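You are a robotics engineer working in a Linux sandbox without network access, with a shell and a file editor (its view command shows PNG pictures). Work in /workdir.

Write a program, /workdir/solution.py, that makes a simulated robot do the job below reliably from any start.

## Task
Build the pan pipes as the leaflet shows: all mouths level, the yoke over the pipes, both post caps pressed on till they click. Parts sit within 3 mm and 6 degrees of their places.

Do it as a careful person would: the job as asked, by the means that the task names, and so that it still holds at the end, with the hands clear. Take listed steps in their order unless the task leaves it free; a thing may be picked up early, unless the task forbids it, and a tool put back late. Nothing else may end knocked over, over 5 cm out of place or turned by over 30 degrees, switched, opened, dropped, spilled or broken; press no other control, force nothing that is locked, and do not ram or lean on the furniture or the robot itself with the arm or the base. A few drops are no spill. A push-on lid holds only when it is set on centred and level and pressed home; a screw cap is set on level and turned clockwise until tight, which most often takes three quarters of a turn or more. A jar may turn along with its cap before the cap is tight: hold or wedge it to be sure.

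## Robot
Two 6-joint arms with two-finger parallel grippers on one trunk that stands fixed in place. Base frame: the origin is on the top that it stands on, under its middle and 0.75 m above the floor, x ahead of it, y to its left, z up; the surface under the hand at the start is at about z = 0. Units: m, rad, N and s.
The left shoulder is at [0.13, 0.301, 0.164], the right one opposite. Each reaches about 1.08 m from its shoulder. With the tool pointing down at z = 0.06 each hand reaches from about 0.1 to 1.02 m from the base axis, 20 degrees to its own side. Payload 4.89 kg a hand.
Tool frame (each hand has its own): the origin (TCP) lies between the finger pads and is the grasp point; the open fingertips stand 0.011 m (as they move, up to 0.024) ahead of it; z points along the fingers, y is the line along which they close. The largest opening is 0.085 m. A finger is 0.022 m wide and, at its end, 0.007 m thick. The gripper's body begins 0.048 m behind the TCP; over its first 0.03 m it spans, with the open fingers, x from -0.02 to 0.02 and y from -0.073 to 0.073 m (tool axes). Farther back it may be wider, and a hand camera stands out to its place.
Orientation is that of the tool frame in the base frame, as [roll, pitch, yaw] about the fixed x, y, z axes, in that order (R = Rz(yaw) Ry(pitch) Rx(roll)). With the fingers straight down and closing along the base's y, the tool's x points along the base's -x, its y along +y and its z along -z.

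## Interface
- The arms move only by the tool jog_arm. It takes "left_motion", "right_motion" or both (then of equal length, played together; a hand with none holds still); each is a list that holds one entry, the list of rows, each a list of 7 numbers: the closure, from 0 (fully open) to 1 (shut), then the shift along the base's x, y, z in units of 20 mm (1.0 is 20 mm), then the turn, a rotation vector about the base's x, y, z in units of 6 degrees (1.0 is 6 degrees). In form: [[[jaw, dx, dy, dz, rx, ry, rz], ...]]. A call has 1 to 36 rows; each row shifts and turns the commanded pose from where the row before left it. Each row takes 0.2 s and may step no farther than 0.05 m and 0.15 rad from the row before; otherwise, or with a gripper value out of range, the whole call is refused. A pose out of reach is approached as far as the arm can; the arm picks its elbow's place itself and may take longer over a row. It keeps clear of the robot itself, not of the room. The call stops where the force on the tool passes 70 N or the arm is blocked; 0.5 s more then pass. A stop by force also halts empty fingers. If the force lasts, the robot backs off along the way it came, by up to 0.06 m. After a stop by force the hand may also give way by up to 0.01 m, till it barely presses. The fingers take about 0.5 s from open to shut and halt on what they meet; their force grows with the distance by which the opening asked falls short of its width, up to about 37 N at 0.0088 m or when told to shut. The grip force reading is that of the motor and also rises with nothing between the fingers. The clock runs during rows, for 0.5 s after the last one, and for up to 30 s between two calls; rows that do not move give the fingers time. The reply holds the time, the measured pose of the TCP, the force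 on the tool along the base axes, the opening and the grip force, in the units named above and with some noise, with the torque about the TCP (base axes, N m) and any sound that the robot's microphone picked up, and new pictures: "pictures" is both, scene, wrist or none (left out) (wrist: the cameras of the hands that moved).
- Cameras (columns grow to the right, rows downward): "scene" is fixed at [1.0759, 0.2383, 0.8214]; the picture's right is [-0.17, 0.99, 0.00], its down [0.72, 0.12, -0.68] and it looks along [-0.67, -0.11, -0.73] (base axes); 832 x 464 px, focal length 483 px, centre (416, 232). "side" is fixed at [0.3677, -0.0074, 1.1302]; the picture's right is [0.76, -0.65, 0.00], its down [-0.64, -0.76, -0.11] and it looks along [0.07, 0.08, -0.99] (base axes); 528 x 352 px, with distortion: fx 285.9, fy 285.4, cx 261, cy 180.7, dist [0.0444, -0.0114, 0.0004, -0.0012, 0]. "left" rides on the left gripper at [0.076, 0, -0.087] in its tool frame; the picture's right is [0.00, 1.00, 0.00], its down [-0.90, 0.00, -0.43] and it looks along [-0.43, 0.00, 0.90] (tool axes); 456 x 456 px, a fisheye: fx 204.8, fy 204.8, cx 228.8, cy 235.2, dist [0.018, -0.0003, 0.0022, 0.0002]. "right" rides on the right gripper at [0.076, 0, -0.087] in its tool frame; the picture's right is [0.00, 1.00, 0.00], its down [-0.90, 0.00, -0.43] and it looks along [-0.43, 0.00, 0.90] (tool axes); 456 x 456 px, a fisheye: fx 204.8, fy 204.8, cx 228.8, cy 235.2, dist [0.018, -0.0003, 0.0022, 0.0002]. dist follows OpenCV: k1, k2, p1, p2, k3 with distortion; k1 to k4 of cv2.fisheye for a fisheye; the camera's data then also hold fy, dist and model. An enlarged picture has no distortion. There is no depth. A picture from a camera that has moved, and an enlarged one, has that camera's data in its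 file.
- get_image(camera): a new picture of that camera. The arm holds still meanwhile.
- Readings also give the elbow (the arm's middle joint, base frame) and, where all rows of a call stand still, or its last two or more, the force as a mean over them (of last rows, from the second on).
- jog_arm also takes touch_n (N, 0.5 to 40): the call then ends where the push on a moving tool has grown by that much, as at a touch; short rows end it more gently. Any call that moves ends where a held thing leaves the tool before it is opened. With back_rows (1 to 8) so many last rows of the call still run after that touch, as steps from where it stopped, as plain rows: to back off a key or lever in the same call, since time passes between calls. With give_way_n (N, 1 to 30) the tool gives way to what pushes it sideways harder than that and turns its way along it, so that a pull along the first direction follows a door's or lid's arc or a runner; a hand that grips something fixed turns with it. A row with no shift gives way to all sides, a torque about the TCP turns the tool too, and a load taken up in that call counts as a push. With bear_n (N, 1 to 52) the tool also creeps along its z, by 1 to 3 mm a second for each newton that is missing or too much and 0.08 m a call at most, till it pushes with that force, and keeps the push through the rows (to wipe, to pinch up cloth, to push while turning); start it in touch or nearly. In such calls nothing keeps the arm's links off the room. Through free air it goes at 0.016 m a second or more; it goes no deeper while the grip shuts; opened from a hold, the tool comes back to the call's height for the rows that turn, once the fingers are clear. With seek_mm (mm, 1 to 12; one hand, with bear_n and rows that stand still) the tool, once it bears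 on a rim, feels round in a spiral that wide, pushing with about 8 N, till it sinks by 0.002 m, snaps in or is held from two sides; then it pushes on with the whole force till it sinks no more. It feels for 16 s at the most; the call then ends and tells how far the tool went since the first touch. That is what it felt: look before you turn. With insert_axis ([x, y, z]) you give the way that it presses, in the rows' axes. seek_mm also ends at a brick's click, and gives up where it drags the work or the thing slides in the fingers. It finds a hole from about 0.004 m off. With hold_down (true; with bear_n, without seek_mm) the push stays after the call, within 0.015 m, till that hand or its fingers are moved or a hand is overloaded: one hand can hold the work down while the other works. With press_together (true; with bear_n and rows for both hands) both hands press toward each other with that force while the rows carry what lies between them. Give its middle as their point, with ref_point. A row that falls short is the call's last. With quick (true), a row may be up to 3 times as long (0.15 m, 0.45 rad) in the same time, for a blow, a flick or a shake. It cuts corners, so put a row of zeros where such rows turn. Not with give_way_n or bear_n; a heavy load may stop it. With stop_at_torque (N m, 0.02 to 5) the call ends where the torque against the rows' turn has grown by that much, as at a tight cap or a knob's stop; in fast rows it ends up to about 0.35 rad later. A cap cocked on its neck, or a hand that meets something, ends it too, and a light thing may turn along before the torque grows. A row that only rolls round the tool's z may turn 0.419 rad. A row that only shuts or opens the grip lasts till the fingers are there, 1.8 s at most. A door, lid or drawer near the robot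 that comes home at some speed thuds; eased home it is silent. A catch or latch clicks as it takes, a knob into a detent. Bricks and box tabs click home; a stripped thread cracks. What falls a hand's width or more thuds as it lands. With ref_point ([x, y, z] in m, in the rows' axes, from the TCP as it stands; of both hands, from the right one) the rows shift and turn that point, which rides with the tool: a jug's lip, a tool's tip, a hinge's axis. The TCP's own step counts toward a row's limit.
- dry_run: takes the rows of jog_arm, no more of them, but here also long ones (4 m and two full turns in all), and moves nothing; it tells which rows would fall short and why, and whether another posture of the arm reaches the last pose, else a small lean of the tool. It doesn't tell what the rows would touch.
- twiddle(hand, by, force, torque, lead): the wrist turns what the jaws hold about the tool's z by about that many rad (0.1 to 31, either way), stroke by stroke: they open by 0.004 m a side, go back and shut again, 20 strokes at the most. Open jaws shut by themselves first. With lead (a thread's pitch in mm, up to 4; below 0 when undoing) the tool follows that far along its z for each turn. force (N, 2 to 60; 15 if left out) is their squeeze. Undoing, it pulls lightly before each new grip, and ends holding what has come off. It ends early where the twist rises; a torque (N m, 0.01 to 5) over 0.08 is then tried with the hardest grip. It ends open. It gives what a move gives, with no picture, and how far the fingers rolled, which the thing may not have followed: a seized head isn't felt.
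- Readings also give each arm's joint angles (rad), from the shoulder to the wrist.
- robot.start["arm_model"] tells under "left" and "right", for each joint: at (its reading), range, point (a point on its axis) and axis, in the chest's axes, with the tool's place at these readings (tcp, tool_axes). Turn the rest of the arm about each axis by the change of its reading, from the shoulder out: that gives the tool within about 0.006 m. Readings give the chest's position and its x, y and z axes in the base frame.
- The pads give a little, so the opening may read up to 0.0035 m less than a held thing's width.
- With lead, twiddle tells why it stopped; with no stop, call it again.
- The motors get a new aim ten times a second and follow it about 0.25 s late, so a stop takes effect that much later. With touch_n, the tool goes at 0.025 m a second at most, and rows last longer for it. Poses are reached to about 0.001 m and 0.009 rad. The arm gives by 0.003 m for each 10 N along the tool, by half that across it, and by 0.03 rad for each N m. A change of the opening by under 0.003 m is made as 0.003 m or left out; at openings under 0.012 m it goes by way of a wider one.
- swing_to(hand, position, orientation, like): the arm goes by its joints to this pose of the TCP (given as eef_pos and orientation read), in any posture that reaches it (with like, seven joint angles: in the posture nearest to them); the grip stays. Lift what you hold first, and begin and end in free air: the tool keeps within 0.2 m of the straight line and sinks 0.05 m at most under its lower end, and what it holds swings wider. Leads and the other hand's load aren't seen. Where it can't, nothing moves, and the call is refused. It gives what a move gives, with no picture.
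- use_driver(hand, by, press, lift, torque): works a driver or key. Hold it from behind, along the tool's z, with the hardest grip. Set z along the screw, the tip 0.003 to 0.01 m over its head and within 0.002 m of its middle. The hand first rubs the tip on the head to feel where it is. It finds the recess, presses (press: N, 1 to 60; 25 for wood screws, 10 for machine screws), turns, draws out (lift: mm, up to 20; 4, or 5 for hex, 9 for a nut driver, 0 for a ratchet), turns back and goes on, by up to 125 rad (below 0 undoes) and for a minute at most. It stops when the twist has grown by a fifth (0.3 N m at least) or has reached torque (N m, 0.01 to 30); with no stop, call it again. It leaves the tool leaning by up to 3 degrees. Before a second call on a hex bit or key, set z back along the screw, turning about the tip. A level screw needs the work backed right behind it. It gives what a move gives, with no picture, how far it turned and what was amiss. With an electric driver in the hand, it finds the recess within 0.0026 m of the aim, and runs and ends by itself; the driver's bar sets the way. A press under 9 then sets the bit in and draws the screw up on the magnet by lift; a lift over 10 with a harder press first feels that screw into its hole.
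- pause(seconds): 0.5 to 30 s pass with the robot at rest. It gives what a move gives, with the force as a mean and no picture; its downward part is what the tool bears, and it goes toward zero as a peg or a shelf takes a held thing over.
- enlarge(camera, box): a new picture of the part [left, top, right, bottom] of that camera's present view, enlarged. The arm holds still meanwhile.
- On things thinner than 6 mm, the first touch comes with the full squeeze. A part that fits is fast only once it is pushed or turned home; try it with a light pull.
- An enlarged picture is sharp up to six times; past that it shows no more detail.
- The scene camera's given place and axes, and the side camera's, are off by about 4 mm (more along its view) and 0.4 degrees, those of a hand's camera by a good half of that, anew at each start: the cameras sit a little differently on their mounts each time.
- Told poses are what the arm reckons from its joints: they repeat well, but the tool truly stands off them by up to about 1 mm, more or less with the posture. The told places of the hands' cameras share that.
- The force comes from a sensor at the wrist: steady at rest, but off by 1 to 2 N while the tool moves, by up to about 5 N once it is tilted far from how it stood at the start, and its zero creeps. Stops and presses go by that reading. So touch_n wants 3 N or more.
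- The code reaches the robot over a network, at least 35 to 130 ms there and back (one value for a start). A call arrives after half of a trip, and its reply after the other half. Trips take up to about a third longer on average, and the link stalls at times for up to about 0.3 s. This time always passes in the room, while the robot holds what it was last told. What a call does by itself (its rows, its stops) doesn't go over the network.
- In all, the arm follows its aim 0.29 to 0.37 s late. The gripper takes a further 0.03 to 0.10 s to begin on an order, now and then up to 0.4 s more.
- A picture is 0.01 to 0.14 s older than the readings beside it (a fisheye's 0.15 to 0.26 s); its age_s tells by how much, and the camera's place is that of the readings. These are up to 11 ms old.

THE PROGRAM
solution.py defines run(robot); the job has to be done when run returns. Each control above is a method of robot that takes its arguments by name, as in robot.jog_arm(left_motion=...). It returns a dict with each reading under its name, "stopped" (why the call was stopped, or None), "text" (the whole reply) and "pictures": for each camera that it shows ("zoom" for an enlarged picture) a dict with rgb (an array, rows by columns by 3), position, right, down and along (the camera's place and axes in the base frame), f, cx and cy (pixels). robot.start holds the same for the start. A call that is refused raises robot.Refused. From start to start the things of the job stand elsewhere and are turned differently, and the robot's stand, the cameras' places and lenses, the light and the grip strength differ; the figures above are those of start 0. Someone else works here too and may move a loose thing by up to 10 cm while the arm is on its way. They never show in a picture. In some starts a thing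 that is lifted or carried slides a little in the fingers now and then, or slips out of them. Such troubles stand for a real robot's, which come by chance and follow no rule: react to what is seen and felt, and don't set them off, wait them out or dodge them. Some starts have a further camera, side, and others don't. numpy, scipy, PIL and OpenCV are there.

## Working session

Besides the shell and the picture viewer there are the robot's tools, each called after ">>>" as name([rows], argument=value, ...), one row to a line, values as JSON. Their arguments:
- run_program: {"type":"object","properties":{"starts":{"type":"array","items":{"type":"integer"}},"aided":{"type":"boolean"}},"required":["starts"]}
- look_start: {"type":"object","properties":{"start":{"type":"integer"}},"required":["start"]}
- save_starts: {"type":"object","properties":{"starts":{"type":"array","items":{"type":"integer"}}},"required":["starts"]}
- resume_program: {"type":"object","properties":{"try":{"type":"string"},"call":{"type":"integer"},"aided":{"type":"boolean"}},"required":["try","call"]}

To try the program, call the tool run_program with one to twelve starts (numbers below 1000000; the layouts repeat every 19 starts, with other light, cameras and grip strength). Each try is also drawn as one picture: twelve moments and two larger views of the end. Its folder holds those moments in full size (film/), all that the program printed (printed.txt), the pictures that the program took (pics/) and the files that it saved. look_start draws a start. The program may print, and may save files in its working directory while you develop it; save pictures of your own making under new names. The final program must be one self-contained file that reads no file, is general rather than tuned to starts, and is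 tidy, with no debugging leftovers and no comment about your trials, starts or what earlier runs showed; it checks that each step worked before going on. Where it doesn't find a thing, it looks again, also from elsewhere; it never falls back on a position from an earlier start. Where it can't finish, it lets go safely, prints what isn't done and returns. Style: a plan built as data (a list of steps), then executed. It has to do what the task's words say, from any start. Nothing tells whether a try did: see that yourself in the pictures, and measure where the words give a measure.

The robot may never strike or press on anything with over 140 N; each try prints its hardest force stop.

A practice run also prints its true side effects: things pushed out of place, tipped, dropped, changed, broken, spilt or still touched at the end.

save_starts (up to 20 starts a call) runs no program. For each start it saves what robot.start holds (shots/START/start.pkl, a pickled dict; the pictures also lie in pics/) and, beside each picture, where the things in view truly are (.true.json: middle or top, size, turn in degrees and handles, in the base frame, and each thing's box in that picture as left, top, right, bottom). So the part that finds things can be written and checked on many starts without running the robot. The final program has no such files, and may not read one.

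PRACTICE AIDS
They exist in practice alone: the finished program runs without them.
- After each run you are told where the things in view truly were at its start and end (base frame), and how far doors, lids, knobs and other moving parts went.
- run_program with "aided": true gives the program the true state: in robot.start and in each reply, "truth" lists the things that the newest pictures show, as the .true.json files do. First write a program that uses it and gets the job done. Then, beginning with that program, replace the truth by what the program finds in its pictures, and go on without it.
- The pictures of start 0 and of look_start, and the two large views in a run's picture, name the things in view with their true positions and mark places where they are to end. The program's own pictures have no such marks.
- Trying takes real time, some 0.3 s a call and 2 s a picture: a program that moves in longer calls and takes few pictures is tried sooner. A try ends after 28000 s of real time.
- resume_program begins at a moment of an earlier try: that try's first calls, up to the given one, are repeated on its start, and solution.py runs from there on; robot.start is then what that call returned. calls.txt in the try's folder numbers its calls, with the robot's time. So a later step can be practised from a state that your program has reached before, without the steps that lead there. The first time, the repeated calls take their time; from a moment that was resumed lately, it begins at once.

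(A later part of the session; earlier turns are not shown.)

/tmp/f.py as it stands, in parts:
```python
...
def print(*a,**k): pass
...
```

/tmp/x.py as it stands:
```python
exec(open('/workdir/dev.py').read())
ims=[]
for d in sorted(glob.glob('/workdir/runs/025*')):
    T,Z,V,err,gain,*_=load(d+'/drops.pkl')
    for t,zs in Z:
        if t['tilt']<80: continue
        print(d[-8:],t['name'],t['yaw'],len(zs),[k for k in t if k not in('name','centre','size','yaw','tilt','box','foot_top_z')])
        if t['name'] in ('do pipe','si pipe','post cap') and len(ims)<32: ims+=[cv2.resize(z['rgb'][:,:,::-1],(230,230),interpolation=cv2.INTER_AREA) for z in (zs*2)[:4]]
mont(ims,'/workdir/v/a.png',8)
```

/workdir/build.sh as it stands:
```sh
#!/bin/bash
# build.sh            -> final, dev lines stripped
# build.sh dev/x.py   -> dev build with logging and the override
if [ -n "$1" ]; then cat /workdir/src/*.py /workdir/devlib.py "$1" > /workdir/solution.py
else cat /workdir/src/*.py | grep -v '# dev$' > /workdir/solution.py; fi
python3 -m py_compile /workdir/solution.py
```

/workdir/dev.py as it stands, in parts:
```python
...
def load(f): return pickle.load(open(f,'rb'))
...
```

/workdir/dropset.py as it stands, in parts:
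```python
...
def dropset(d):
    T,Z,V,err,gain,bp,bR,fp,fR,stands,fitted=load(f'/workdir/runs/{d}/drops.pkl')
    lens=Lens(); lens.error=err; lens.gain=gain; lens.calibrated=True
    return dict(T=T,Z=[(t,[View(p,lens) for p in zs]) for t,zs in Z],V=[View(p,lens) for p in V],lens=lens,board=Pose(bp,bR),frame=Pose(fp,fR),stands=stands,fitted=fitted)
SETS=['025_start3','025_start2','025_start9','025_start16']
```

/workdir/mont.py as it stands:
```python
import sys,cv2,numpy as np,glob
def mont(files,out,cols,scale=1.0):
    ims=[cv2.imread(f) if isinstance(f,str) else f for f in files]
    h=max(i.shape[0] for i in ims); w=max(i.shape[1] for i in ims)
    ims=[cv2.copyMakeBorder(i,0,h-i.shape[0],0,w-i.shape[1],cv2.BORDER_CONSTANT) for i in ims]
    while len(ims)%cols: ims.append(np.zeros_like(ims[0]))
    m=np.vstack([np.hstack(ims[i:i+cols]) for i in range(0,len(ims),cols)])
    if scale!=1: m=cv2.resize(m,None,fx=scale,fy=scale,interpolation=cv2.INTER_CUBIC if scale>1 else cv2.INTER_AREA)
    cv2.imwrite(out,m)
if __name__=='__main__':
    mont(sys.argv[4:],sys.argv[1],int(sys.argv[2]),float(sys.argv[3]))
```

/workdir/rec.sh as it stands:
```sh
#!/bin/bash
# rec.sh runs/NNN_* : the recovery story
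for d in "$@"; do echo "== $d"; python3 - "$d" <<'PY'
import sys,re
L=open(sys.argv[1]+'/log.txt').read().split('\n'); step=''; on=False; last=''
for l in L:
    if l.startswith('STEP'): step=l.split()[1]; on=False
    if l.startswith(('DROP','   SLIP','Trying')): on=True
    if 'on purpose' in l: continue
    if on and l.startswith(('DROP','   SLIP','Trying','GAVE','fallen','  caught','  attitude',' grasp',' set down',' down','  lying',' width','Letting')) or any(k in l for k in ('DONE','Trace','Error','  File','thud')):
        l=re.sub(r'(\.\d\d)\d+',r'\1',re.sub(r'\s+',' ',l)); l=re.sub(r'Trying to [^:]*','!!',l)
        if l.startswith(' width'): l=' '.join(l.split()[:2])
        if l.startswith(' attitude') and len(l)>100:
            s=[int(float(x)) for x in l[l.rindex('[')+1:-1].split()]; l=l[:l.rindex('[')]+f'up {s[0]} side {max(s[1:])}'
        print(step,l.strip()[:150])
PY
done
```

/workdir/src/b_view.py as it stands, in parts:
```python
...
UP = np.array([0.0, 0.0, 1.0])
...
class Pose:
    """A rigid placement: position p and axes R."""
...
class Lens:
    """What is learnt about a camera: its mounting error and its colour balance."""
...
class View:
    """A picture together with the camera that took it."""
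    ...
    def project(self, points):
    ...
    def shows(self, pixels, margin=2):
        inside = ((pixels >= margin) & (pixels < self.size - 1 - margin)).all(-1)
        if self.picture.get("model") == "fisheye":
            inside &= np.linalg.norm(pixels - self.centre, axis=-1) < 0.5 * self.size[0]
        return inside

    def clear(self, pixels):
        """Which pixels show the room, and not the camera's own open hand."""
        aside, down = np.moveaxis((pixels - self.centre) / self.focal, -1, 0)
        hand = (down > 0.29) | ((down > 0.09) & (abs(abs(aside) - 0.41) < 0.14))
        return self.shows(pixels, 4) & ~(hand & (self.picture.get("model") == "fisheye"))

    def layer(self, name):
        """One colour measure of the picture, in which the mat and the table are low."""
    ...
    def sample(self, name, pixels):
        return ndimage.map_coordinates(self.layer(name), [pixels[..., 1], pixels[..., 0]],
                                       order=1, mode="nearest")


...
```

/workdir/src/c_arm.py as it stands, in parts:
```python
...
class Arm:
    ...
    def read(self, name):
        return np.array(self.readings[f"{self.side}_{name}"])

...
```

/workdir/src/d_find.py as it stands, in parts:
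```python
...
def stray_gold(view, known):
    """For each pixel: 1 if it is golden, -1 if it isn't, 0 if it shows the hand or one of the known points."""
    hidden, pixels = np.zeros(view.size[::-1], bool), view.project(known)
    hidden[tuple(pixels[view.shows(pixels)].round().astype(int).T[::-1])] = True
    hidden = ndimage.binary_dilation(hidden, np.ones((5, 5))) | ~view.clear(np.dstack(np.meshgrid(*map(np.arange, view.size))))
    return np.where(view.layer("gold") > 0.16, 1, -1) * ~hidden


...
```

```bash
cd /workdir && sed -n 272,305p src/f_job.py; cat devlib.py; cat dev.py; ls runs | tail -12
```

```text
            if self.attainable(goal, obstacles, SAFE_HEIGHT):
                break
        else:
            return False
        print(" grasp", part.name, round(np.degrees(heading)), round(np.degrees(tilt)), round(_, 2), floor * 1000)  # dev
        arm.jaw = 1 - part.GAPE / OPENING
        arm.travel(goal.shifted(UP * (part.BITE + 0.02)), SAFE_HEIGHT)
        self.spot(part, 0.02)
        approach = min(part.approaches(), key=lambda way: abs(wrap(way[1] - heading)) + abs(way[2] - tilt))
        options = list(self.grasps(part, [approach], floor))
        if not options:
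            raise Trouble(f"there is no room to take the {part.name}")
        goal = min(options, key=lambda option: option[0])[-1]
        arm.move(goal.shifted(UP * (part.BITE + 0.004)))
        arm.move(goal, touch_n=8)
        if self.spot(part, 0.005) > 0.003:
            raise Trouble(f"the {part.name} has moved")
        return True

    def slide_clear(self, part):
        """Pushes a part that leaves no room for a finger beside the board's edge away from that edge."""
        arm = self.arm
        inward = arm.base - part.pose.p
        if floor_at(self.board, part.pose.p) or not self.straddle(part, np.arctan2(inward[1], inward[0]), SKIM):
            raise Trouble(f"the {part.name} is out of reach")
        way = max((arm.aim.R[:, 1] * (sign, sign, 0) for sign in (-1, 1)),
                  key=lambda way: (abs(self.board.inverse()(part.pose.p + 0.01 * way)[:2]) - BOARD_HALF).max())
        arm.move(arm.aim.shifted(way * (SLIDE + (part.GAPE - part.WIDTH) / 2)), step=0.004, touch_n=8)
        part.pose = part.pose.shifted(way * SLIDE)
        arm.move(arm.aim.shifted(-way * 0.005), arm.aim.shifted(UP * 0.03 - way * 0.005))
        self.spot(part, 0.02)

    def pick(self, part, wanted):
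        arm = self.arm

import pickle, builtins
def print(*a):
    with open('log.txt','a') as f: builtins.print(*a,file=f)
np.set_printoptions(suppress=True,precision=1,linewidth=200)
def keep(name,views): pickle.dump([v.picture for v in views],open(name+'.pkl','wb'))
ATTEMPTS = 3
import itertools, pickle, glob, json, sys
import cv2, numpy as np
from scipy import ndimage
from scipy.optimize import least_squares, linear_sum_assignment
from scipy.spatial import cKDTree
from scipy.spatial.transform import Rotation
from mont import mont
np.set_printoptions(suppress=True,precision=2,linewidth=160)
def load(f): return pickle.load(open(f,'rb'))
for _f in sorted(glob.glob('/workdir/src/*.py')): exec(compile(open(_f).read(),_f,'exec'))
def draw(view,pose,outs,scale=2,im=None):
    if im is None: im=cv2.resize(view.picture['rgb'][:,:,::-1].copy(),None,fx=scale,fy=scale,interpolation=cv2.INTER_CUBIC)
    for o in outs:
        if o.view is view:
            for u in (view.project(pose(o.points))+0.5)*scale-0.5:
                if abs(u).max()<5000: cv2.circle(im,tuple(int(v) for v in np.round(u)),1 if scale>1 else 0,(0,255,0),-1)
    return im
Y0={0:.06,2:.26}
for s in (3,4,11,18):Y0[s]=.11
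for s in (5,6,8,10,13,14,16):Y0[s]=.16
for s in (1,7,9,12,15,17):Y0[s]=.31
def pic(f):
    d=json.load(open(f.replace('.png','.json'))); d['rgb']=cv2.imread(f)[:,:,::-1].copy(); return d
def keep(*a): pass
def state(d,n):
    class U(pickle.Unpickler):
        def persistent_load(s,k): return None if k=='robot' else globals()[k]
    job=Job.__new__(Job); job.__dict__.update(U(open(f'/workdir/runs/{d}/state{n}.pkl','rb')).load()); return job
025_start16
025_start2
025_start3
025_start9
026_start35
026_start36
026_start47
026_start48
026_start56
026_start58
027_start3
027_start9
```

```bash
cd /workdir && cp -r src src_ctx5 && ./build.sh dev/t7.py && echo ok
```

```text
ok
```

>>> run_program(starts=[3,9], aided=true)

```text
start 3: the program ran to its end; ended at 2257 s after 1320 calls; force stops 0; side effects: none; picture: runs/028_start3/film.png
truly, at the start (base frame, m): do pipe middle [0.405, 0.32, 0.096], turned -90.0 degrees; re pipe middle [0.305, -0.1, 0.087], turned -90.0 degrees; mi pipe middle [0.305, 0.39, 0.079], turned -90.0 degrees; fa pipe middle [0.405, -0.17, 0.075], turned -90.0 degrees; sol pipe middle [0.305, 0.32, 0.069], turned -90.0 degrees; la pipe middle [0.305, -0.24, 0.063], turned -90.0 degrees; si pipe middle [0.305, 0.46, 0.057], turned -90.0 degrees; high do pipe middle [0.405, -0.1, 0.055], turned -90.0 degrees; high re pipe middle [0.405, 0.39, 0.051], turned -90.0 degrees; pipe yoke middle [0.215, 0.11, 0.025], turned -90.0 degrees; post cap middle [0.429, 0.471, 0.017], turned 3.0 degrees; post cap middle [0.473, -0.117, 0.017], turned -149.0 degrees; pan pipe frame middle [0.36, 0.11, 0.09], turned -90.0 degrees; pan pipe work board middle [0.325, 0.11, 0.016], turned -90.0 degrees; electric pencil sharpener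 start key middle [0.555, 0.262, 0.112], slid to -0.0 (shut 0.0, open 0.003); battery charger middle [0.578, 0.02, 0.014], turned -90.0 degrees
truly, at the end (base frame, m): do pipe middle [0.358, 0.192, 0.11], turned -85.0 degrees; re pipe middle [0.358, 0.172, 0.119], turned -90.0 degrees; mi pipe middle [0.359, 0.151, 0.127], turned -90.0 degrees; fa pipe middle [0.359, 0.131, 0.131], turned -90.0 degrees; sol pipe middle [0.529, 0.119, 0.008], turned -17.0 degrees; la pipe middle [0.335, -0.172, 0.063], turned -78.0 degrees; si pipe middle [0.359, 0.028, 0.162], turned -11.0 degrees; high do pipe middle [0.359, 0.048, 0.151], turned -92.0 degrees; high re pipe middle [0.472, 0.377, 0.017], turned -88.0 degrees; pipe yoke middle [0.358, 0.11, 0.159], turned -90.0 degrees; post cap middle [0.359, 0.004, 0.171], turned 38.0 degrees; post cap middle [0.358, 0.216, 0.171], turned 121.0 degrees; pan pipe frame middle [0.359, 0.11, 0.09], turned -90.0 degrees; record card middle [0.23, -0.917, 0.001], turned -86.0 degrees; card terminal six key middle [0.259, -0.784, 0.028], slid to -0.0 (shut 0.0, open 0.003); card terminal three key middle [0.28, -0.784, 0.028], slid to -0.0 (shut 0.0, open 0.003)
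truly, parts that move: electric pencil sharpener start key slides from 0 (shut) to 3 (open) mm: -0 at the start, -0 to -0 on the way, -0 at the end; bar lamp arm turns from 0 (shut) to 50 (open) degrees: -0 at the start, -0 to -0 on the way, -0 at the end; electric pencil sharpener shavings drawer slides from 0 (shut) to 70 (open) mm: 0 at the start, 0 to 0 on the way, 0 at the end; label printer battery cover turns from 0 (shut) to 115 (open) degrees: 0 at the start, 0 to 0 on the way, 0 at the end; label printer letter q key slides from 0 (shut) to 3 (open) mm: -0 at the start, -0 to -0 on the way, -0 at the end; label printer letter w key slides from 0 (shut) to 3 (open) mm: -0 at the start, -0 to -0 on the way, -0 at the end; label printer letter a key slides from 0 (shut) to 3 (open) mm: -0 at the start, -0 to -0 on the way, -0 at the end; card terminal six key slides from 0 (shut) to 3 (open) mm: -0 at the start, -0 to -0 on the way, -0 at the end

start 9: the program ran to its end; ended at 1112 s after 670 calls; force stops 0; side effects: pan pipe0 is still touched; picture: runs/028_start9/film.png
truly, at the start (base frame, m): do pipe middle [0.405, 0.52, 0.096], turned -90.0 degrees; re pipe middle [0.305, 0.1, 0.087], turned -90.0 degrees; mi pipe middle [0.305, 0.59, 0.079], turned -90.0 degrees; fa pipe middle [0.405, 0.03, 0.075], turned -90.0 degrees; sol pipe middle [0.305, 0.52, 0.069], turned -90.0 degrees; la pipe middle [0.305, -0.04, 0.063], turned -90.0 degrees; si pipe middle [0.305, 0.66, 0.057], turned -90.0 degrees; high do pipe middle [0.405, 0.1, 0.055], turned -90.0 degrees; high re pipe middle [0.405, 0.59, 0.051], turned -90.0 degrees; pipe yoke middle [0.215, 0.31, 0.025], turned -90.0 degrees; post cap middle [0.471, 0.341,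 0.017], turned 36.0 degrees; post cap middle [0.491, 0.246, 0.017], turned -164.0 degrees; bar lamp arm middle [0.475, 1.096, 0.322], turned to -0.0 degrees (shut 0.0, open 50.0); headphones middle [0.122, 0.945, 0.02], turned 100.0 degrees; label printer battery cover middle [0.351, -0.155, 0.032], turned to 0.0 degrees (shut 0.0, open 115.0); label printer letter q key middle [0.285, -0.132, 0.026], slid to -0.0 (shut 0.0, open 0.003)
truly, at the end (base frame, m): do pipe middle [0.426, 0.28, 0.256], turned -3.0 degrees; re pipe middle [0.389, 0.37, 0.119], turned -91.0 degrees; mi pipe middle [0.388, 0.35, 0.127], turned -93.0 degrees; fa pipe middle [0.387, 0.329, 0.131], turned -92.0 degrees; sol pipe middle [0.308, 0.47, 0.017], turned 71.0 degrees; la pipe middle [0.384, 0.288, 0.143], turned -94.0 degrees; si pipe middle [0.49, 0.544, 0.017], turned 94.0 degrees; high do pipe middle [0.418, 0.096, 0.055], turned -93.0 degrees; high re pipe middle [0.448, 0.585, 0.051], turned -84.0 degrees; pipe yoke middle [0.241, 0.317, 0.025], turned -93.0 degrees; post cap middle [0.498, 0.333, 0.017], turned 33.0 degrees; post cap middle [0.512, 0.237, 0.017], turned -167.0 degrees; pan pipe frame middle [0.386, 0.309, 0.09], turned -93.0 degrees; electric pencil sharpener start key middle [0.555, 0.462, 0.112], slid to -0.0 (shut 0.0, open 0.003); pan pipe work board middle [0.351, 0.311, 0.016], turned -93.0 degrees; electric pencil sharpener middle [0.59, 0.45, 0.055], turned -90.0 degrees
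truly, parts that move: bar lamp arm turns from 0 (shut) to 50 (open) degrees: -0 at the start, -0 to -0 on the way, -0 at the end; label printer battery cover turns from 0 (shut) to 115 (open) degrees: 0 at the start, 0 to 0 on the way, 0 at the end; label printer letter q key slides from 0 (shut) to 3 (open) mm: -0 at the start, -0 to -0 on the way, -0 at the end; electric pencil sharpener start key slides from 0 (shut) to 3 (open) mm: -0 at the start, -0 to -0 on the way, -0 at the end; electric pencil sharpener shavings drawer slides from 0 (shut) to 70 (open) mm: 0 at the start, 0 to 0 on the way, 0 at the end; label printer letter w key slides from 0 (shut) to 3 (open) mm: -0 at the start, -0 to -0 on the way, -0 at the end; label printer letter a key slides from 0 (shut) to 3 (open) mm: -0 at the start, -0 to -0 on the way, -0 at the end; label printer letter z key slides from 0 (shut) to 3 (open) mm: -0 at the start, -0 to -0 on the way, -0 at the end
```

```bash
cd /workdir; ./rec.sh runs/028_*
```

```text
== runs/028_start3
2 DROP do pipe [359.7 192.2 204.6]
2 DROP truth [362. 192. 110.] 2
2 caught do pipe [ 4.4 0.6 -0.3] 0.0 1.0
2 grasp do pipe 278 0 0.07 9.0
2 width 0.01
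3 DROP re pipe [333.3 -38.2 355.5]
3 DROP truth [324. -62. 87.] 0
3 caught re pipe [1. 0.2 7.6] 0.0 0.14
3 fallen [321.2 -66.7 89.3] [0. 0.] 0.48 82
3 attitude [323.8 -62.2 86.6] 0.63 0.94 [0.12, 0.01]
3 grasp re pipe 270 0 0.03 9.0
3 width 0.01
6 DROP sol pipe [360.4 110.5 203.7]
6 DROP truth [359. 112. 155.] 9
6 HEARD thud 453.6 [360.3 110.4 259.7]
6 caught sol pipe [1. 0.1 7.6] 0.0 0.16
6 !!: the sol pipe is not to be seen.
6 caught sol pipe [0.8 0.5 7. ] 0.0 0.14
6 !!: the left hand fell short: out of reach.
6 caught sol pipe [ 0.9 -0.1 7.4] 0.0 0.16
6 !!: the sol pipe is not to be seen.
6 GAVE UP
7 DROP la pipe [361.4 -56.5 308.2]
7 DROP truth [ 336. -172. 63.] 0
7 caught la pipe [-0.4 -0. 1.3] 0.0 0.17
7 fallen [ 333.3 -171.7 68. ] [-89.9 3.6] 0.06 28
7 !!: the la pipe is not to be seen.
7 caught la pipe [ 1. -0. 7.9] 0.0 0.16
7 fallen [ 333.3 -174.7 59.9] [0. 0.] 0.06 26
7 !!: the la pipe is not to be seen.
7 caught la pipe [-0.4 0.7 1.3] 0.0 0.14
7 fallen [ 333.3 -167. 46.7] [90.1 11.3] 0.08 31
7 !!: the la pipe is not to be seen.
7 GAVE UP
8 DROP si pipe [305. 459.5 297.8]
8 DROP truth [305. 460. 57.] 0
8 caught si pipe [ 0.7 -0.4 2.8] 0.0 0.19
8 fallen [303.4 465.5 58.7] [-63.4 12.6] 0.22 67
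8 attitude [299.8 466.2 57.4] 10.47 0.39 [0.35, 0.01]
8 !!: the si pipe can't be made out.
8 caught si pipe [0.7 0.4 3.1] 0.0 0.19
8 fallen [308.4 449.7 73.4] [-71.5 38.3] 0.22 64
8 attitude [303.5 446.1 69.8] 33.92 0.16 [0.01, 0.00]
8 !!: the si pipe can't be made out.
8 caught si pipe [0.6 0.1 3.9] 0.0 0.2
8 fallen [308.6 461.3 55.4] [-179.9 8.1] 0.21 62
8 attitude [310.4 466.5 57.4] 10.63 0.42 [0.31, 0.02]
8 grasp si pipe 230 0 0.17 9.0
8 lying 0.49
8 lying 0.64
8 width 0.01
8 set down [364.4 479.4 105.8] [ 0. 230.5 10.6] 0.13
8 down [ 0.6 0.6 -1.2] [-0.7 -0.4 0.7]
8 grasp si pipe 270 0 0.03 9.0
8 !!: the si pipe is not where it was.
8 GAVE UP
9 DROP high do pipe [360. 48. 205.4]
9 DROP truth [360. 48. 151.] 0
9 caught high do pipe [ 0.1 -0.6 -0.4] 0.0 1.0
10 DROP high re pipe [404.6 389.9 283.6]
10 DROP truth [390. 391. 63.] 25
10 caught high re pipe [-1. 0.8 4.9] 0.0 0.16
10 fallen [250.4 634.4 16.9] [-111.7 60.9] 0.6 172
10 attitude [239.3 638.4 8.9] 90.29 0.7 [0.00, 0.01]
10 grasp high re pipe 226 45 2.59 0.0
10 lying 0.71
10 lying 0.7
10 width 0.01
10 set down [464.6 419.5 92. ] [ 0. 226.3 -44.7] 0.15
10 down [ 0.1 0.2 -4.1] [ 0.4 -1.4 -2.3]
10 grasp high re pipe 270 0 0.03 9.0
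10 !!: the high re pipe is not where it was.
10 caught high re pipe [ 0.7 0.1 11.7] 0.0 0.16
10 fallen [462.4 417.3 40.9] [-134.9 11.4] 0.54 154
10 attitude [464.1 419.7 63.8] 0.14 0.79 [0.47, 0.00]
10 grasp high re pipe 270 0 0.03 9.0
10 width 0.01
10 !!: the high re pipe does not sit in its place.
10 caught high re pipe [ 0.2 0.1 13.5] 0.0 1.0
10 grasp high re pipe 270 0 0.08 9.0
10 width 0.01
10 !!: the high re pipe does not sit in its place.
10 GAVE UP
12 DROP post cap [360.9 216.3 240. ]
12 DROP truth [418. 290. 17.] 90
12 DROP truth [ 473. -117. 17.] 0
12 caught post cap [ 1.7 -0.6 8.8] 0.0 0.08
12 attitude [418. 289.6 17. ] 89.99 up 25 side 51
12 grasp post cap 121 0 0.74 9.0
12 lying 0.78
12 lying 0.71
12 width 0.01
12 set down [439.3 454.1 17.1] [ 89.8 121. -0.4] 0.06
12 down [-0.5 -0.2 0.1] [-0.6 -1.4 1. ]
12 attitude [443.9 459.7 16.9] 89.99 up 28 side 59
12 grasp post cap 302 0 0.52 9.0
12 lying 1.0
12 lying 1.0
12 width 0.01
12 set down [440.8 452.9 17.1] [ 89.8 330. -0.3] 0.06
12 down [ 0.2 -0.2 -0.1] [-0.5 -1. 0.2]
12 attitude [443.4 457.5 17.5] 89.99 up 17 side 65
12 grasp post cap 60 45 0.28 9.0
12 lying 1.0
12 !!: the left hand fell short: stopped in row 2 (left hand): the force on the tool changed by as much as was asked; the commanded pose now lies on the 
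12 HEARD thud 1962.3 [475. 419.5 280.1]
12 caught post cap [1.9 0.1 8.4] 0.0 0.13
12 attitude [ 471.8 -116.9 17.3] 0.0 up 79 side 39
12 grasp post cap 180 0 0.05 9.0
12 width 0.01
14 DROP post cap [448. 263.2 100.2]
14 DROP truth [448. 263. 17.] 0
14 DROP truth [358. 216. 171.] 0
14 caught post cap [0. 0. 0.] 0.0 0.0
14 attitude [447.9 262.9 17.3] 0.0 up 75 side 46
14 grasp post cap 270 0 0.03 9.0
14 width 0.01
16 DONE 2257.2
== runs/028_start9
2 DROP do pipe [373.2 414.7 373.9]
2 DROP truth [333. 527. 17.] 90
2 caught do pipe [0.2 0.1 6.4] 0.0 0.42
2 fallen [336.4 524.3 17. ] [-88. 88.] 0.71 433
2 attitude [333.4 527.8 16.9] 90.38 0.83 [0.00, 0.38]
2 !!: the do pipe is out of reach.
2 caught do pipe [-0. 0.1 1.7] 0.0 0.44
2 fallen [333.4 526.3 15.1] [-90. 85.] 0.69 452
2 attitude [333.5 528. 16.9] 90.17 0.84 [0.00, 0.38]
2 !!: the do pipe is out of reach.
2 caught do pipe [-0.1 0.1 4.5] 0.0 0.41
2 fallen [334.5 526.3 20. ] [-85.1 90. ] 0.7 413
2 attitude [333.4 527.8 17. ] 90.34 0.81 [0.00, 0.38]
2 !!: the do pipe is out of reach.
2 GAVE UP
6 DROP sol pipe [355.9 410. 318.7]
6 DROP truth [271. 460. 17.] 90
6 caught sol pipe [-0.3 0.4 9.1] 0.0 0.39
6 fallen [359.8 524.2 17.6] [93.8 86.2] 0.81 395
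6 attitude [356.1 528.9 17.1] 89.90 0.86 [0.00, 0.00]
6 grasp sol pipe 91 0 0.59 9.0
6 lying 0.91
6 !!: the left hand fell short: stopped in row 2 (left hand): the force on the tool changed by as much as was asked; the commanded pose now lies on the 
6 caught sol pipe [ 0.5 -0. 14.3] 0.0 0.39
6 fallen [358.4 509. 25. ] [96.3 83.7] 0.78 410
6 attitude [356.7 500.5 16.9] 89.91 0.89 [0.00, 0.00]
6 grasp sol pipe 91 0 0.8 9.0
6 lying 0.87
6 !!: the left hand fell short: stopped in row 2 (left hand): the force on the tool changed by as much as was asked; the commanded pose now lies on the 
6 caught sol pipe [ 0.3 0.1 12.9] 0.0 0.42
6 fallen [359.9 524.3 14. ] [-87. 90.] 0.85 429
6 attitude [355.8 529.7 16.6] 90.02 0.85 [0.00, 0.00]
6 grasp sol pipe 91 0 0.58 9.0
6 lying 0.91
6 !!: the left hand fell short: stopped in row 2 (left hand): the force on the tool changed by as much as was asked; the commanded pose now lies on the 
6 GAVE UP
8 DROP si pipe [374.8 550.6 296.8]
8 DROP truth [449. 560. 17.] 90
8 caught si pipe [ 0.1 0.2 15.7] 0.0 0.45
8 fallen [378.4 497.3 17. ] [-86.2 86.2] 0.81 615
8 attitude [378.9 490.5 16.4] 90.19 0.79 [0.00, 0.00]
8 grasp si pipe 270 22 1.18 9.0
8 lying 0.9
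8 lying 0.9
8 width 0.01
8 set down [465.7 508.7 17. ] [ 90. 269.5 22.1] 0.06
8 down [ 0.2 0.1 15.1] [-3. 0.4 2. ]
8 attitude [469.7 462.5 31.6] 101.83 0.18 [0.01, 0.02]
8 !!: the si pipe can't be made out.
8 caught si pipe [-0.3 -0.4 4.7] 0.0 0.47
8 fallen [469.7 476.2 30.3] [-74.1 74.6] 0.84 1712
8 attitude [465.6 476.4 39.3] 90.32 0.7 [0.00, 0.00]
8 grasp si pipe 110 0 0.71 9.0
8 lying 0.73
8 lying 0.75
8 width 0.01
8 !!: there is no free place for the si pipe.
8 !!: there is no free place for the si pipe.
8 GAVE UP
8 Traceback (most recent call last):
8 File "solution.py", line 1760, in run
8 File "solution.py", line 1681, in let_go
8 File "solution.py", line 1555, in set_down
```

```bash
cd /workdir && grep -n -B6 -A3 "stopped in row" runs/028_start9/log.txt | cut -c1-260 | head -24; echo; grep -n -B12 -A6 "stopped in row" runs/028_start3/log.txt | cut -c1-400; grep -n -B8 -A2 "out of reach" runs/028_start3/log.txt | cut -c1-200; ls runs/028_start3 | grep -v held | tr '\n' ' '; head -5 runs/028_start3/calls.txt
```

```text
106-find yoke [215.6 311.   27.3] -89.97143862124383 0.4284156811359604 0.08238083 0.71571072319202
107-fallen [359.8 524.2  17.6] [93.8 86.2] 0.81 395
108-  attitude [356.1 528.9  17.1] 89.9000993939813 0.86 [0.003, 0.007]
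109-caps [(0.29, array([471.3, 340.3,  24. ])), (0.24, array([493.3, 246.2,  24. ])), (0.19, array([217.4, 472.4,  24. ])), (0.18, array([353.4, 612.3,  24. ])), (0.17, array([297.5, 704.3,  24. ])), (0.17, array([245.4, 464.4,  24. ]))]
110- grasp sol pipe 91 0 0.59 9.0
111-  lying 0.91
112:Trying to set in the sol pipe: the left hand fell short: stopped in row 2 (left hand): the force on the tool changed by as much as was asked; the commanded pose now lies on the row's line, as far along as the tool got.
113-find frame [360.3 307.3   0. ] -90.02773378542445 0.12903936
114-frame [360.  310.1   0. ] -89.96237262112547 0.84
115-  caught sol pipe [ 0.5 -0.  14.3] 0.0 0.39
116-find yoke [215.7 310.6  27.5] -89.98281056861119 0.10218789359884933 0.08281949 0.7089552238805971
117-fallen [358.4 509.   25. ] [96.3 83.7] 0.78 410
118-  attitude [356.7 500.5  16.9] 89.91381940460555 0.89 [0.005, 0.005]
119-caps [(0.29, array([471.3, 340.3,  24. ])), (0.24, array([493.3, 246.2,  24. ])), (0.22, array([353.4, 610.3,  24. ])), (0.18, array([355.4, 580.3,  24. ])), (0.18, array([217.4, 472.4,  24. ])), (0.17, array([299.5, 684.3,  24. ]))]
120- grasp sol pipe 91 0 0.8 9.0
121-  lying 0.87
122:Trying to set in the sol pipe: the left hand fell short: stopped in row 2 (left hand): the force on the tool changed by as much as was asked; the commanded pose now lies on the row's line, as far along as the tool got.
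123-find frame [360.3 307.3   0. ] -90.02773378542445 0.12928852
124-frame [360.1 310.2   0. ] -90.00487597991163 0.88
125-  caught sol pipe [ 0.3  0.1 12.9] 0.0 0.42
126-find yoke [215.5 310.8  27.2] -90.06375007079285 0.030366476918069974 0.081825614 0.6943069306930693
127-fallen [359.9 524.3  14. ] [-87.  90.] 0.85 429
128-  attitude [355.8 529.7  16.6] 90.02269054282142 0.85 [0.004, 0.003]
129-caps [(0.29, array([471.3, 340.3,  24. ])), (0.24, array([493.3, 246.2,  24. ])), (0.2, array([353.4, 610.3,  24. ])), (0.18, array([217.4, 472.4,  24. ])), (0.16, array([357.4, 450.3,  24. ])), (0.16, array([247.4, 462.4,  24. ]))]

327- set down [439.3 454.1  17.1] [ 89.8 121.   -0.4] 0.06477811965349019
328- down [-0.5 -0.2  0.1] [-0.6 -1.4  1. ]
329-  attitude [443.9 459.7  16.9] 89.99999999999999 [28. 19. 27. 40. 39. 27. 17. 19. 29. 37. 31. 18. 18. 22. 47. 59. 51. 25. 19. 20. 32. 34. 33. 18. 18.]
330- grasp post cap 302 0 0.52 9.0
331-  lying 1.0
332-  lying 1.0
333- width 0.0149 33.6 [-0.1 -1.3  0.1]
334- set down [440.8 452.9  17.1] [ 89.8 330.   -0.3] 0.06533852046524544
335- down [ 0.2 -0.2 -0.1] [-0.5 -1.   0.2]
336-  attitude [443.4 457.5  17.5] 89.99999999999999 [17. 18. 15. 21. 32. 38. 38. 16. 15. 18. 26. 32. 28. 19. 17. 20. 56. 65. 56. 30. 17. 18. 30. 29. 22.]
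337- grasp post cap 60 45 0.28 9.0
338-  lying 1.0
339:Trying to put on the first cap: the left hand fell short: stopped in row 2 (left hand): the force on the tool changed by as much as was asked; the commanded pose now lies on the row's line, as far along as the tool got.
340-   HEARD thud 1962.3 [475.  419.5 280.1]
341-find frame [357.  109.3   0. ] -89.92744607090239 0.13331339
342-frame [357.8 110.3   0. ] -89.87269667493598 0.66
343-  caught post cap [1.9 0.1 8.4] 0.0 0.13
344-caps [(0.24, array([ 471.2, -116.5,   24. ])), (0.24, array([444.5, 457.4,  24. ])), (0.18, array([ 335.3, -170.7,   24. ])), (0.15, array([438.6, 373.4,  24. ])), (0.11, array([511. ,  65.5,  15. ])), (0.11, array([494.6, 373.5,  24. ]))]
345-  attitude [ 471.8 -116.9   17.3] 0.0 [79. 39. 35. 30. 30. 33. 32. 33. 31. 35. 34. 36. 34. 35. 33. 30. 32. 32. 31. 34. 34. 30. 34. 33. 38.]
346- grasp post cap 180 0 0.05 9.0
347-  cap [ 472.2 -116.5   24.8] 1.0 1.0
348-  cap [ 472.  -116.7   24.8] 1.0 1.0
349- width 0.0156 34.0 [-0.2 -0.9  0.1]
350- held 23 [ 0.   0.1 -0.8] [0. 0. 0.] [ 0.   0.1 -0.8] 1.0 0.0156 0 0
351-  frame [-0.2 -0.3  0. ] 0.87
352- miss [ 0.3 -0.  -0. ]
353: lower [357.5 215.7 179. ] stopped in row 5 (le [ 0.  -0.7  1. ] [10.  3.  4.]
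354- seated [ 0.5 -0.3  0.9] [-0.6 -0.9  8.1]
355-   again [-0.3  0.3 -3.3]
356-  cap [357.7 215.  178. ] 0.84 0.91
357-STEP 13 press the first cap till it clicks 2048.4
358- press 10 [-0.2 -0.2  1.5] [-1.7  0.5 11.5]
359-   HEARD snap 2057.6 [357.  216.  202.3]
--
381-frame [358.  110.1   0. ] -89.90673181276591 0.7
382-  caught post cap [0. 0. 0.] 0.0 0.0
383-caps [(0.27, array([448.8, 263.4,  24. ])), (0.17, array([ 335.3, -170.7,   24. ])), (0.16, array([438.6, 373.4,  24. ])), (0.11, array([511. ,  65.5,  15. ])), (0.11, array([496.6, 375.5,  24. ])), (0.1, array([510.6, 381.5,  15. ]))]
384-  attitude [447.9 262.9  17.3] 0.0 [75. 46. 40. 33. 34. 32. 34. 40. 37. 34. 33. 31. 39. 41. 37. 33. 35. 33. 38. 41. 40. 33. 34. 32. 41.]
385- grasp post cap 270 0 0.03 9.0
386-  cap [448.1 263.2  24.8] 1.0 1.0
387-  cap [448.  263.   24.8] 1.0 1.0
388- width 0.0161 33.7 [-0.7 -1.3  0.2]
389- held 24 [-0.8  0.  -0.1] [0. 0. 0.] [-0.8  0.  -0.1] 1.0 0.0161 0 0
390-  frame [-0.2  0.2  0. ] 0.81
391- miss [ 0.6 -0.8  0. ]
392- miss [0.3 0.7 0. ]
393: lower [358.    4.3 186.2] stopped in row 3 (le [-0.8 -1.8 -0.6] [14. -5.  5.]
394- stir [358.7   4.1 181.2] None [-1.2 -0.3 -0.2]
395: lower [358.8   4.2 180.4] stopped in row 2 (le [-0.7 -1.4 -0.6] [16. -2.  3.]
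396- seated [ 1.  -0.2  2.1] [-3.2 -2.6  7.3]
397-   again [-0.2  0.2 -4. ]
398-  cap [358.8   5.1 178. ] 0.85 0.88
399-STEP 15 press the second cap till it clicks 2238.8
400- press 10 [ 0.1 -0.1  1.6] [-2.   0.3 10.9]
401-   HEARD snap 2247.9 [358.1   4.3 202.5]
121-Trying to set in the sol pipe: the sol pipe is not to be seen.
122-find frame [360.  109.3   0. ] -89.92744607090239 0.13593465
123-frame [360.2 110.3   0. ] -90.2534860354498 0.9
124-  caught sol pipe [0.8 0.5 7. ] 0.0 0.14
125-find yoke [215.5 109.7  28.1] -89.98917984252694 0.41729377290416036 0.07847485 0.6482593037214885
126-   again [-12.    4.9   0. ]
127-   again [-9.9  5.1 -0.2]
128-   again [-8.   4.4 -1.3]
129:Trying to set in the sol pipe: the left hand fell short: out of reach.
130-find frame [360.  109.3   0. ] -89.92744607090239 0.13574865
131-frame [360.4 110.2   0. ] -90.2298656671934 0.92
again1003.pkl again1097.pkl again1191.pkl again1342.pkl again1409.pkl again1532.pkl again165.pkl again1679.pkl again1845.pkl again2003.pkl again2185.pkl again268.pkl again498.pkl again574.pkl again649.pkl again749.pkl again824.pkl again900.pkl calib.pkl calls.txt exam1052.pkl exam1145.pkl exam1234.pkl exam1452.pkl exam1581.pkl exam1777.pkl exam1861.pkl exam1900.pkl exam1941.pkl exam2019.pkl exam2078.pkl exam2120.pkl exam2200.pkl exam313.pkl fall10.pkl fall12.pkl fall14.pkl fall16.pkl fall18.pkl fall20.pkl fall22.pkl fall25.pkl fall27.pkl fall4.pkl fall6.pkl film film.png frame1.pkl frame11.pkl frame13.pkl frame15.pkl frame17.pkl frame19.pkl frame2.pkl frame21.pkl frame23.pkl frame24.pkl frame26.pkl frame28.pkl frame29.pkl frame3.pkl frame30.pkl frame31.pkl frame5.pkl frame7.pkl frame9.pkl log.txt pics printed.txt solution.py survey1.pkl survey10.pkl survey11.pkl survey12.pkl survey13.pkl survey14.pkl survey15.pkl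 survey16.pkl survey17.pkl survey18.pkl survey19.pkl survey2.pkl survey20.pkl survey21.pkl survey22.pkl survey23.pkl survey24.pkl survey25.pkl survey26.pkl survey27.pkl survey28.pkl survey29.pkl survey3.pkl survey30.pkl survey31.pkl survey4.pkl survey5.pkl survey6.pkl survey7.pkl survey9.pkl 1 8.4 s jog_arm
2 10.2 s jog_arm
3 12.8 s jog_arm
4 12.9 s get_image
5 15.9 s jog_arm
```

```bash
cd /workdir && cat > /tmp/a.py <<'EOF'
exec(open('/workdir/dev.py').read())
def loadfall(f):
    pics,err,gain,bp,bR,known,name=load(f); lens=Lens(); lens.error=err; lens.gain=gain; lens.calibrated=True
    return [View(p,lens) for p in pics],Pose(bp,bR),known,name
if __name__=='__main__':
    views,board,known,name=loadfall('runs/028_start3/fall6.pkl'); print(name)
    ims=[]
    for v in views:
        u=v.project(np.array([.529,.119,.008]))
        im=v.picture['rgb'][:,:,::-1].copy(); cv2.circle(im,tuple(int(x) for x in u),25,(0,255,0),1)
        print(u, v.clear(u), v.sample('gold',u[None]), stray_gold(v,known)[int(u[1]),int(u[0])] if v.shows(u) else None)
        ims.append(im)
    cv2.imwrite('v/a.png',np.vstack([np.hstack([ims[i] for i in (2,3,4)]),np.hstack([ims[i] for i in (9,10,11)])]))
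EOF
python3 /tmp/a.py
```

```text
sol pipe
[ 98.49 247.62] True [0.12] -1
[137.87 215.42] True [0.06] -1
[199.4  249.84] True [0.09] -1
[261.63 214.69] True [0.11] -1
[314.25 249.1 ] True [0.07] -1
[367.89 217.97] True [0.11] -1
[394.44 247.16] True [0.14] -1
[ 61.54 198.28] True [0.08] -1
[126.89 291.79] False [0.07] 0
[155.76 189.76] True [0.08] -1
[222.17 295.94] False [0.11] 0
[286.53 189.21] True [0.13] -1
[319.16 292.59] False [0.02] 0
[386.95 197.63] True [0.09] -1
```

View /workdir/v/a.png

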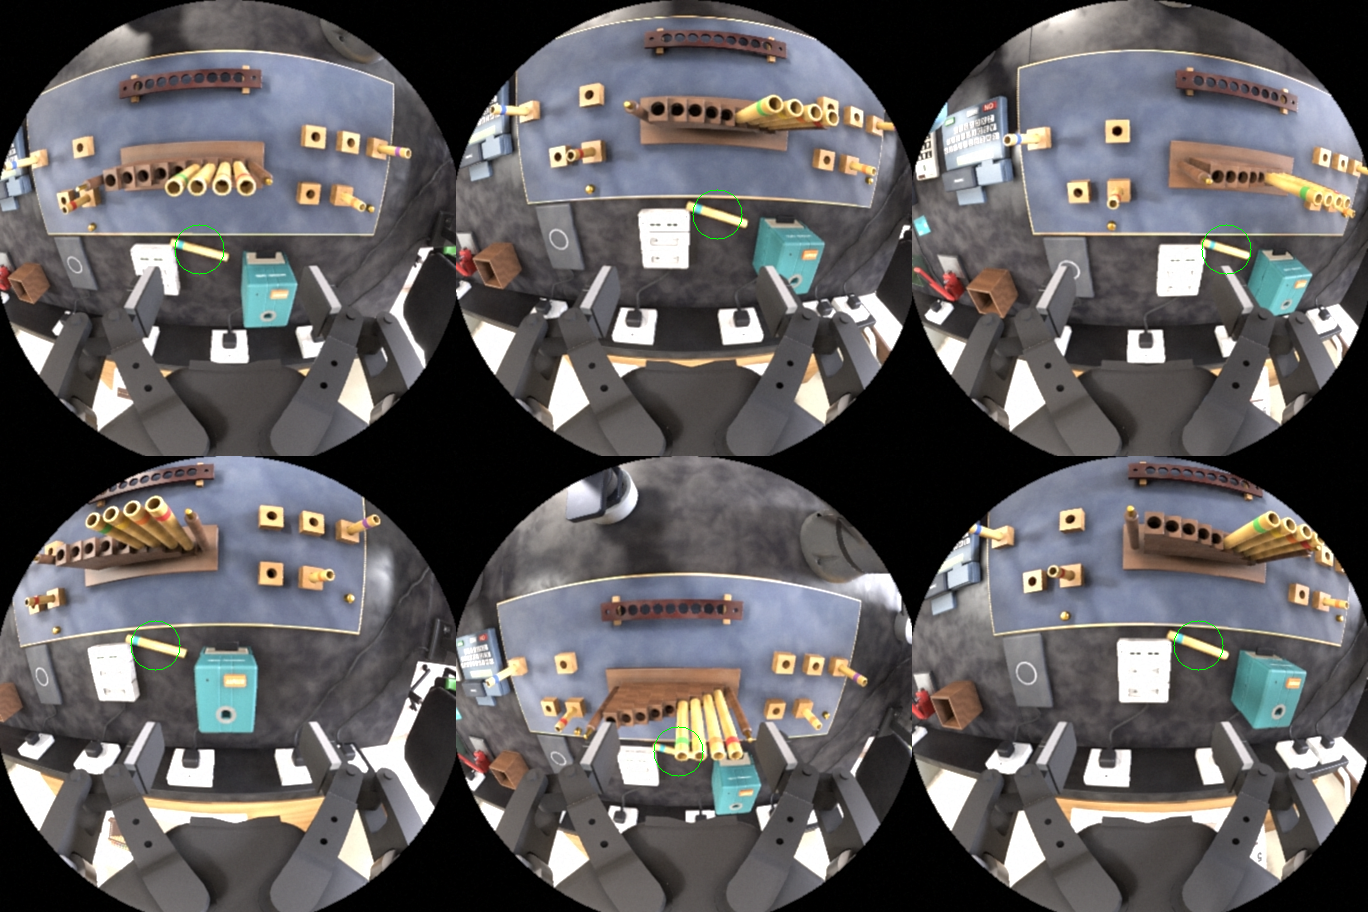

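```bash
cd /workdir && cat dropset.py; cat > /tmp/b.py <<'EOF'
exec(open('/tmp/a.py').read().split("if __name__")[0])
views,board,known,name=loadfall('runs/028_start3/fall6.pkl'); print(views[0].lens.gain)
for v in views[:7]:
    for p in ([.529,.119,.016],[.578,.02,.028],[.39,.11,.019]):
        u=v.project(np.array(p)).round().astype(int); print(v.picture['rgb'][u[1],u[0]],v.layer('gold')[u[1],u[0]].round(2),end=' | ')
    print()
views,board,known,name=loadfall('runs/028_start3/fall10.pkl'); print(name)
for v in views:
    s=stray_gold(v,known); u=v.project(np.array([.336,-.172,0])+UP*np.linspace(.015,.11,8)[:,None]).round().astype(int)
    print(s[u[:,1],u[:,0]], v.layer('gold')[u[:,1],u[:,0]].round(2), v.layer('light')[u[:,1],u[:,0]].round(1))
EOF
python3 /tmp/b.py
```

```text
exec(open('/workdir/dev.py').read())
def dropset(d):
    T,Z,V,err,gain,bp,bR,fp,fR,stands,fitted=load(f'/workdir/runs/{d}/drops.pkl')
    lens=Lens(); lens.error=err; lens.gain=gain; lens.calibrated=True
    return dict(T=T,Z=[(t,[View(p,lens) for p in zs]) for t,zs in Z],V=[View(p,lens) for p in V],lens=lens,board=Pose(bp,bR),frame=Pose(fp,fR),stands=stands,fitted=fitted)
SETS=['025_start3','025_start2','025_start9','025_start16']
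[0.87 0.88 0.86]
[255 252 198] 0.12 | [255 254 254] 0.01 | [136 102  81] 0.09 | 
[255 255 204] 0.11 | [255 255 254] 0.01 | [137 116 104] 0.05 | 
[255 250 193] 0.12 | [103 102 106] -0.01 | [240 225 164] 0.16 | 
[255 255 193] 0.13 | [255 255 254] 0.01 | [96 71 56] 0.1 | 
[255 254 203] 0.11 | [253 253 254] 0.01 | [184 138 110] 0.1 | 
[255 254 203] 0.11 | [255 255 255] 0.01 | [110  85  72] 0.07 | 
[245 212 144] 0.17 | [255 255 255] 0.01 | [111  85  71] 0.08 | 
sol pipe
[-1 -1 -1 -1 -1 -1 -1 -1] [-0.07 -0.06 -0.06 -0.06 -0.06 -0.06 -0.07 -0.06] [0.5 0.5 0.5 0.5 0.5 0.5 0.5 0.5]
[-1 -1 -1 -1 -1 -1 -1 -1] [-0.07 -0.07 -0.06 -0.06 -0.06 -0.06 -0.06 -0.05] [0.5 0.5 0.5 0.4 0.4 0.4 0.4 0.4]
[-1 -1 -1 -1 -1 -1 -1 -1] [-0.07 -0.06 -0.05 -0.05 -0.05 -0.06 -0.06 -0.05] [0.5 0.5 0.5 0.5 0.5 0.5 0.5 0.5]
[-1 -1 -1  0  0  0  0  0] [-0.05 -0.04 -0.04 -0.04  0.07  0.08  0.08  0.06] [0.5 0.5 0.5 0.4 0.4 0.5 0.8 0.5]
[-1 -1 -1 -1 -1 -1 -1 -1] [-0.03 -0.03 -0.03 -0.03 -0.02 -0.02 -0.03 -0.06] [0.6 0.7 0.6 0.6 0.7 0.7 0.2 0.5]
[ 0  0  0  0  0  0  0 -1] [ 0.06  0.06 -0.   -0.01 -0.01 -0.02 -0.02 -0.03] [0.4 0.2 0.  0.  0.  0.1 0.2 0.2]
[ 0 -1 -1 -1 -1 -1 -1 -1] [ 0.02  0.02  0.01  0.02  0.01  0.01  0.01 -0.03] [0.3 0.3 0.2 0.2 0.2 0.3 0.2 0.1]
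[ 0  0 -1 -1 -1 -1 -1 -1] [ 0.02  0.01  0.01 -0.01 -0.03 -0.03 -0.02 -0.01] [0.2 0.3 0.3 0.1 0.1 0.1 0.1 0.2]
[-1 -1 -1 -1 -1 -1  0  0] [-0.02 -0.02 -0.02 -0.02 -0.02 -0.06 -0.05  0.02] [0.6 0.6 0.6 0.6 0.4 0.3 0.4 0.2]
[-1  0  0  0  0  0  0  0] [-0.03 -0.03 -0.03  0.01  0.   -0.   -0.   -0.  ] [0.6 0.6 0.3 0.  0.  0.  0.  0. ]
[-1 -1 -1 -1 -1 -1 -1 -1] [-0.04 -0.03 -0.03 -0.04 -0.03 -0.03 -0.02  0.03] [0.6 0.6 0.6 0.6 0.7 0.7 0.6 0.4]
[-1 -1 -1 -1 -1  0  0  0] [-0.06 -0.06 -0.05 -0.04 -0.05  0.09  0.15  0.17] [0.4 0.5 0.4 0.4 0.3 0.4 0.6 0.7]
[-1 -1 -1 -1 -1 -1 -1 -1] [-0.06 -0.06 -0.05 -0.05 -0.05 -0.06 -0.07 -0.07] [0.5 0.5 0.6 0.6 0.5 0.5 0.5 0.4]
[-1 -1 -1 -1 -1 -1 -1 -1] [-0.07 -0.06 -0.06 -0.06 -0.06 -0.05 -0.05 -0.05] [0.5 0.4 0.4 0.4 0.4 0.5 0.5 0.5]
```

```bash
cd /workdir && cat /tmp/f.py | head -40; python3 - <<'EOF'
exec(open('/workdir/dropset.py').read())
for d in SETS:
    s=dropset(d); print(d,len(s['V']),len(s['Z']))
    for t in s['T']: print('  ',t['name'],np.array(t['centre'])*1000,t['tilt'],t.get('turn'))
EOF
```

```text
exec(open('/workdir/dropset.py').read())
import time,os,re
from multiprocessing import Pool
def print(*a,**k): pass
import builtins
H=[(.405,.21),(.305,-.21),(.305,.28),(.405,-.28),(.305,.21),(.305,-.35),(.305,.35),(.405,-.21),(.405,.28)]
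def one(d):
    SHAFTS.clear(); t0=time.time()
    if d in SETS:
        S=dropset(d); V,b,f=S['V'],S['board'],S['frame']
        st=[t for t in S['T'] if t['name'].endswith(' pipe') and t['tilt']<20 and abs(t['centre'][0]-.36)+max(0,abs(t['centre'][1]-S['frame'].p[1])-.1)>.01]
        Ls=[t['size'][2] for t in st]; tr=[np.array(t['centre'])+UP*t['size'][2]/2 for t in st]
    else:
        job=state(d,2); lens=job.arm.lens; V=[View(p,lens) for p in load(f'runs/{d}/survey1.pkl')]; b,f=job.board,job.frame
        y0=Y0[int(d.split('start')[1])%19]; Ls=LENGTHS; tr=[np.array([x,y0+y,.009+L]) for (x,y),L in zip(H,Ls)]
    M=find_pipes(V,b,f,Ls); s=f'{d} {time.time()-t0:.1f}s err '+' '.join('--' if m is None else f'{(m-t)[2]*1000:.0f}' for m,t in zip(M,tr))
    A=np.array(SHAFTS); ok=np.array([min(np.linalg.norm(a[:3]-t) for t in tr)<.014 for a in A])
    return s+f' | true merit {A[ok,3].min():.2f} shaft {A[ok,4].min():.2f} | false n={(~ok).sum()} '+' '.join(f'{a[3]:.2f}/{a[4]:.1f}' for a in A[~ok] if a[4]>.45)
D=SETS+[os.path.basename(os.path.dirname(f)) for f in sorted(glob.glob('runs/02[246]*/state2.pkl'))]
with Pool(2) as P:
    for r in P.imap(one,D): builtins.print(r)
025_start3 7 5
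   do pipe [437. 329.  17.] 90 None
   re pipe [ 304. -101.   87.] 0 None
   mi pipe [297. 397.  79.] 9 None
   fa pipe [359. 131. 131.] 0 None
   sol pipe [249. 226.  17.] 90 None
   la pipe [360.  89. 143.] 0 None
   si pipe [360.  69. 149.] 0 None
   high do pipe [388. -31.  55.] 0 None
   high re pipe [409. 132.  51.] 0 None
   pipe yoke [274. 103.  13.] 0 None
   post cap [444. 288.  17.] 90 None
   post cap [464. -32.  17.] 90 NoneTraceback (most recent call last):
  File "<stdin>", line 4, in <module>
KeyError: 'tilt'
```

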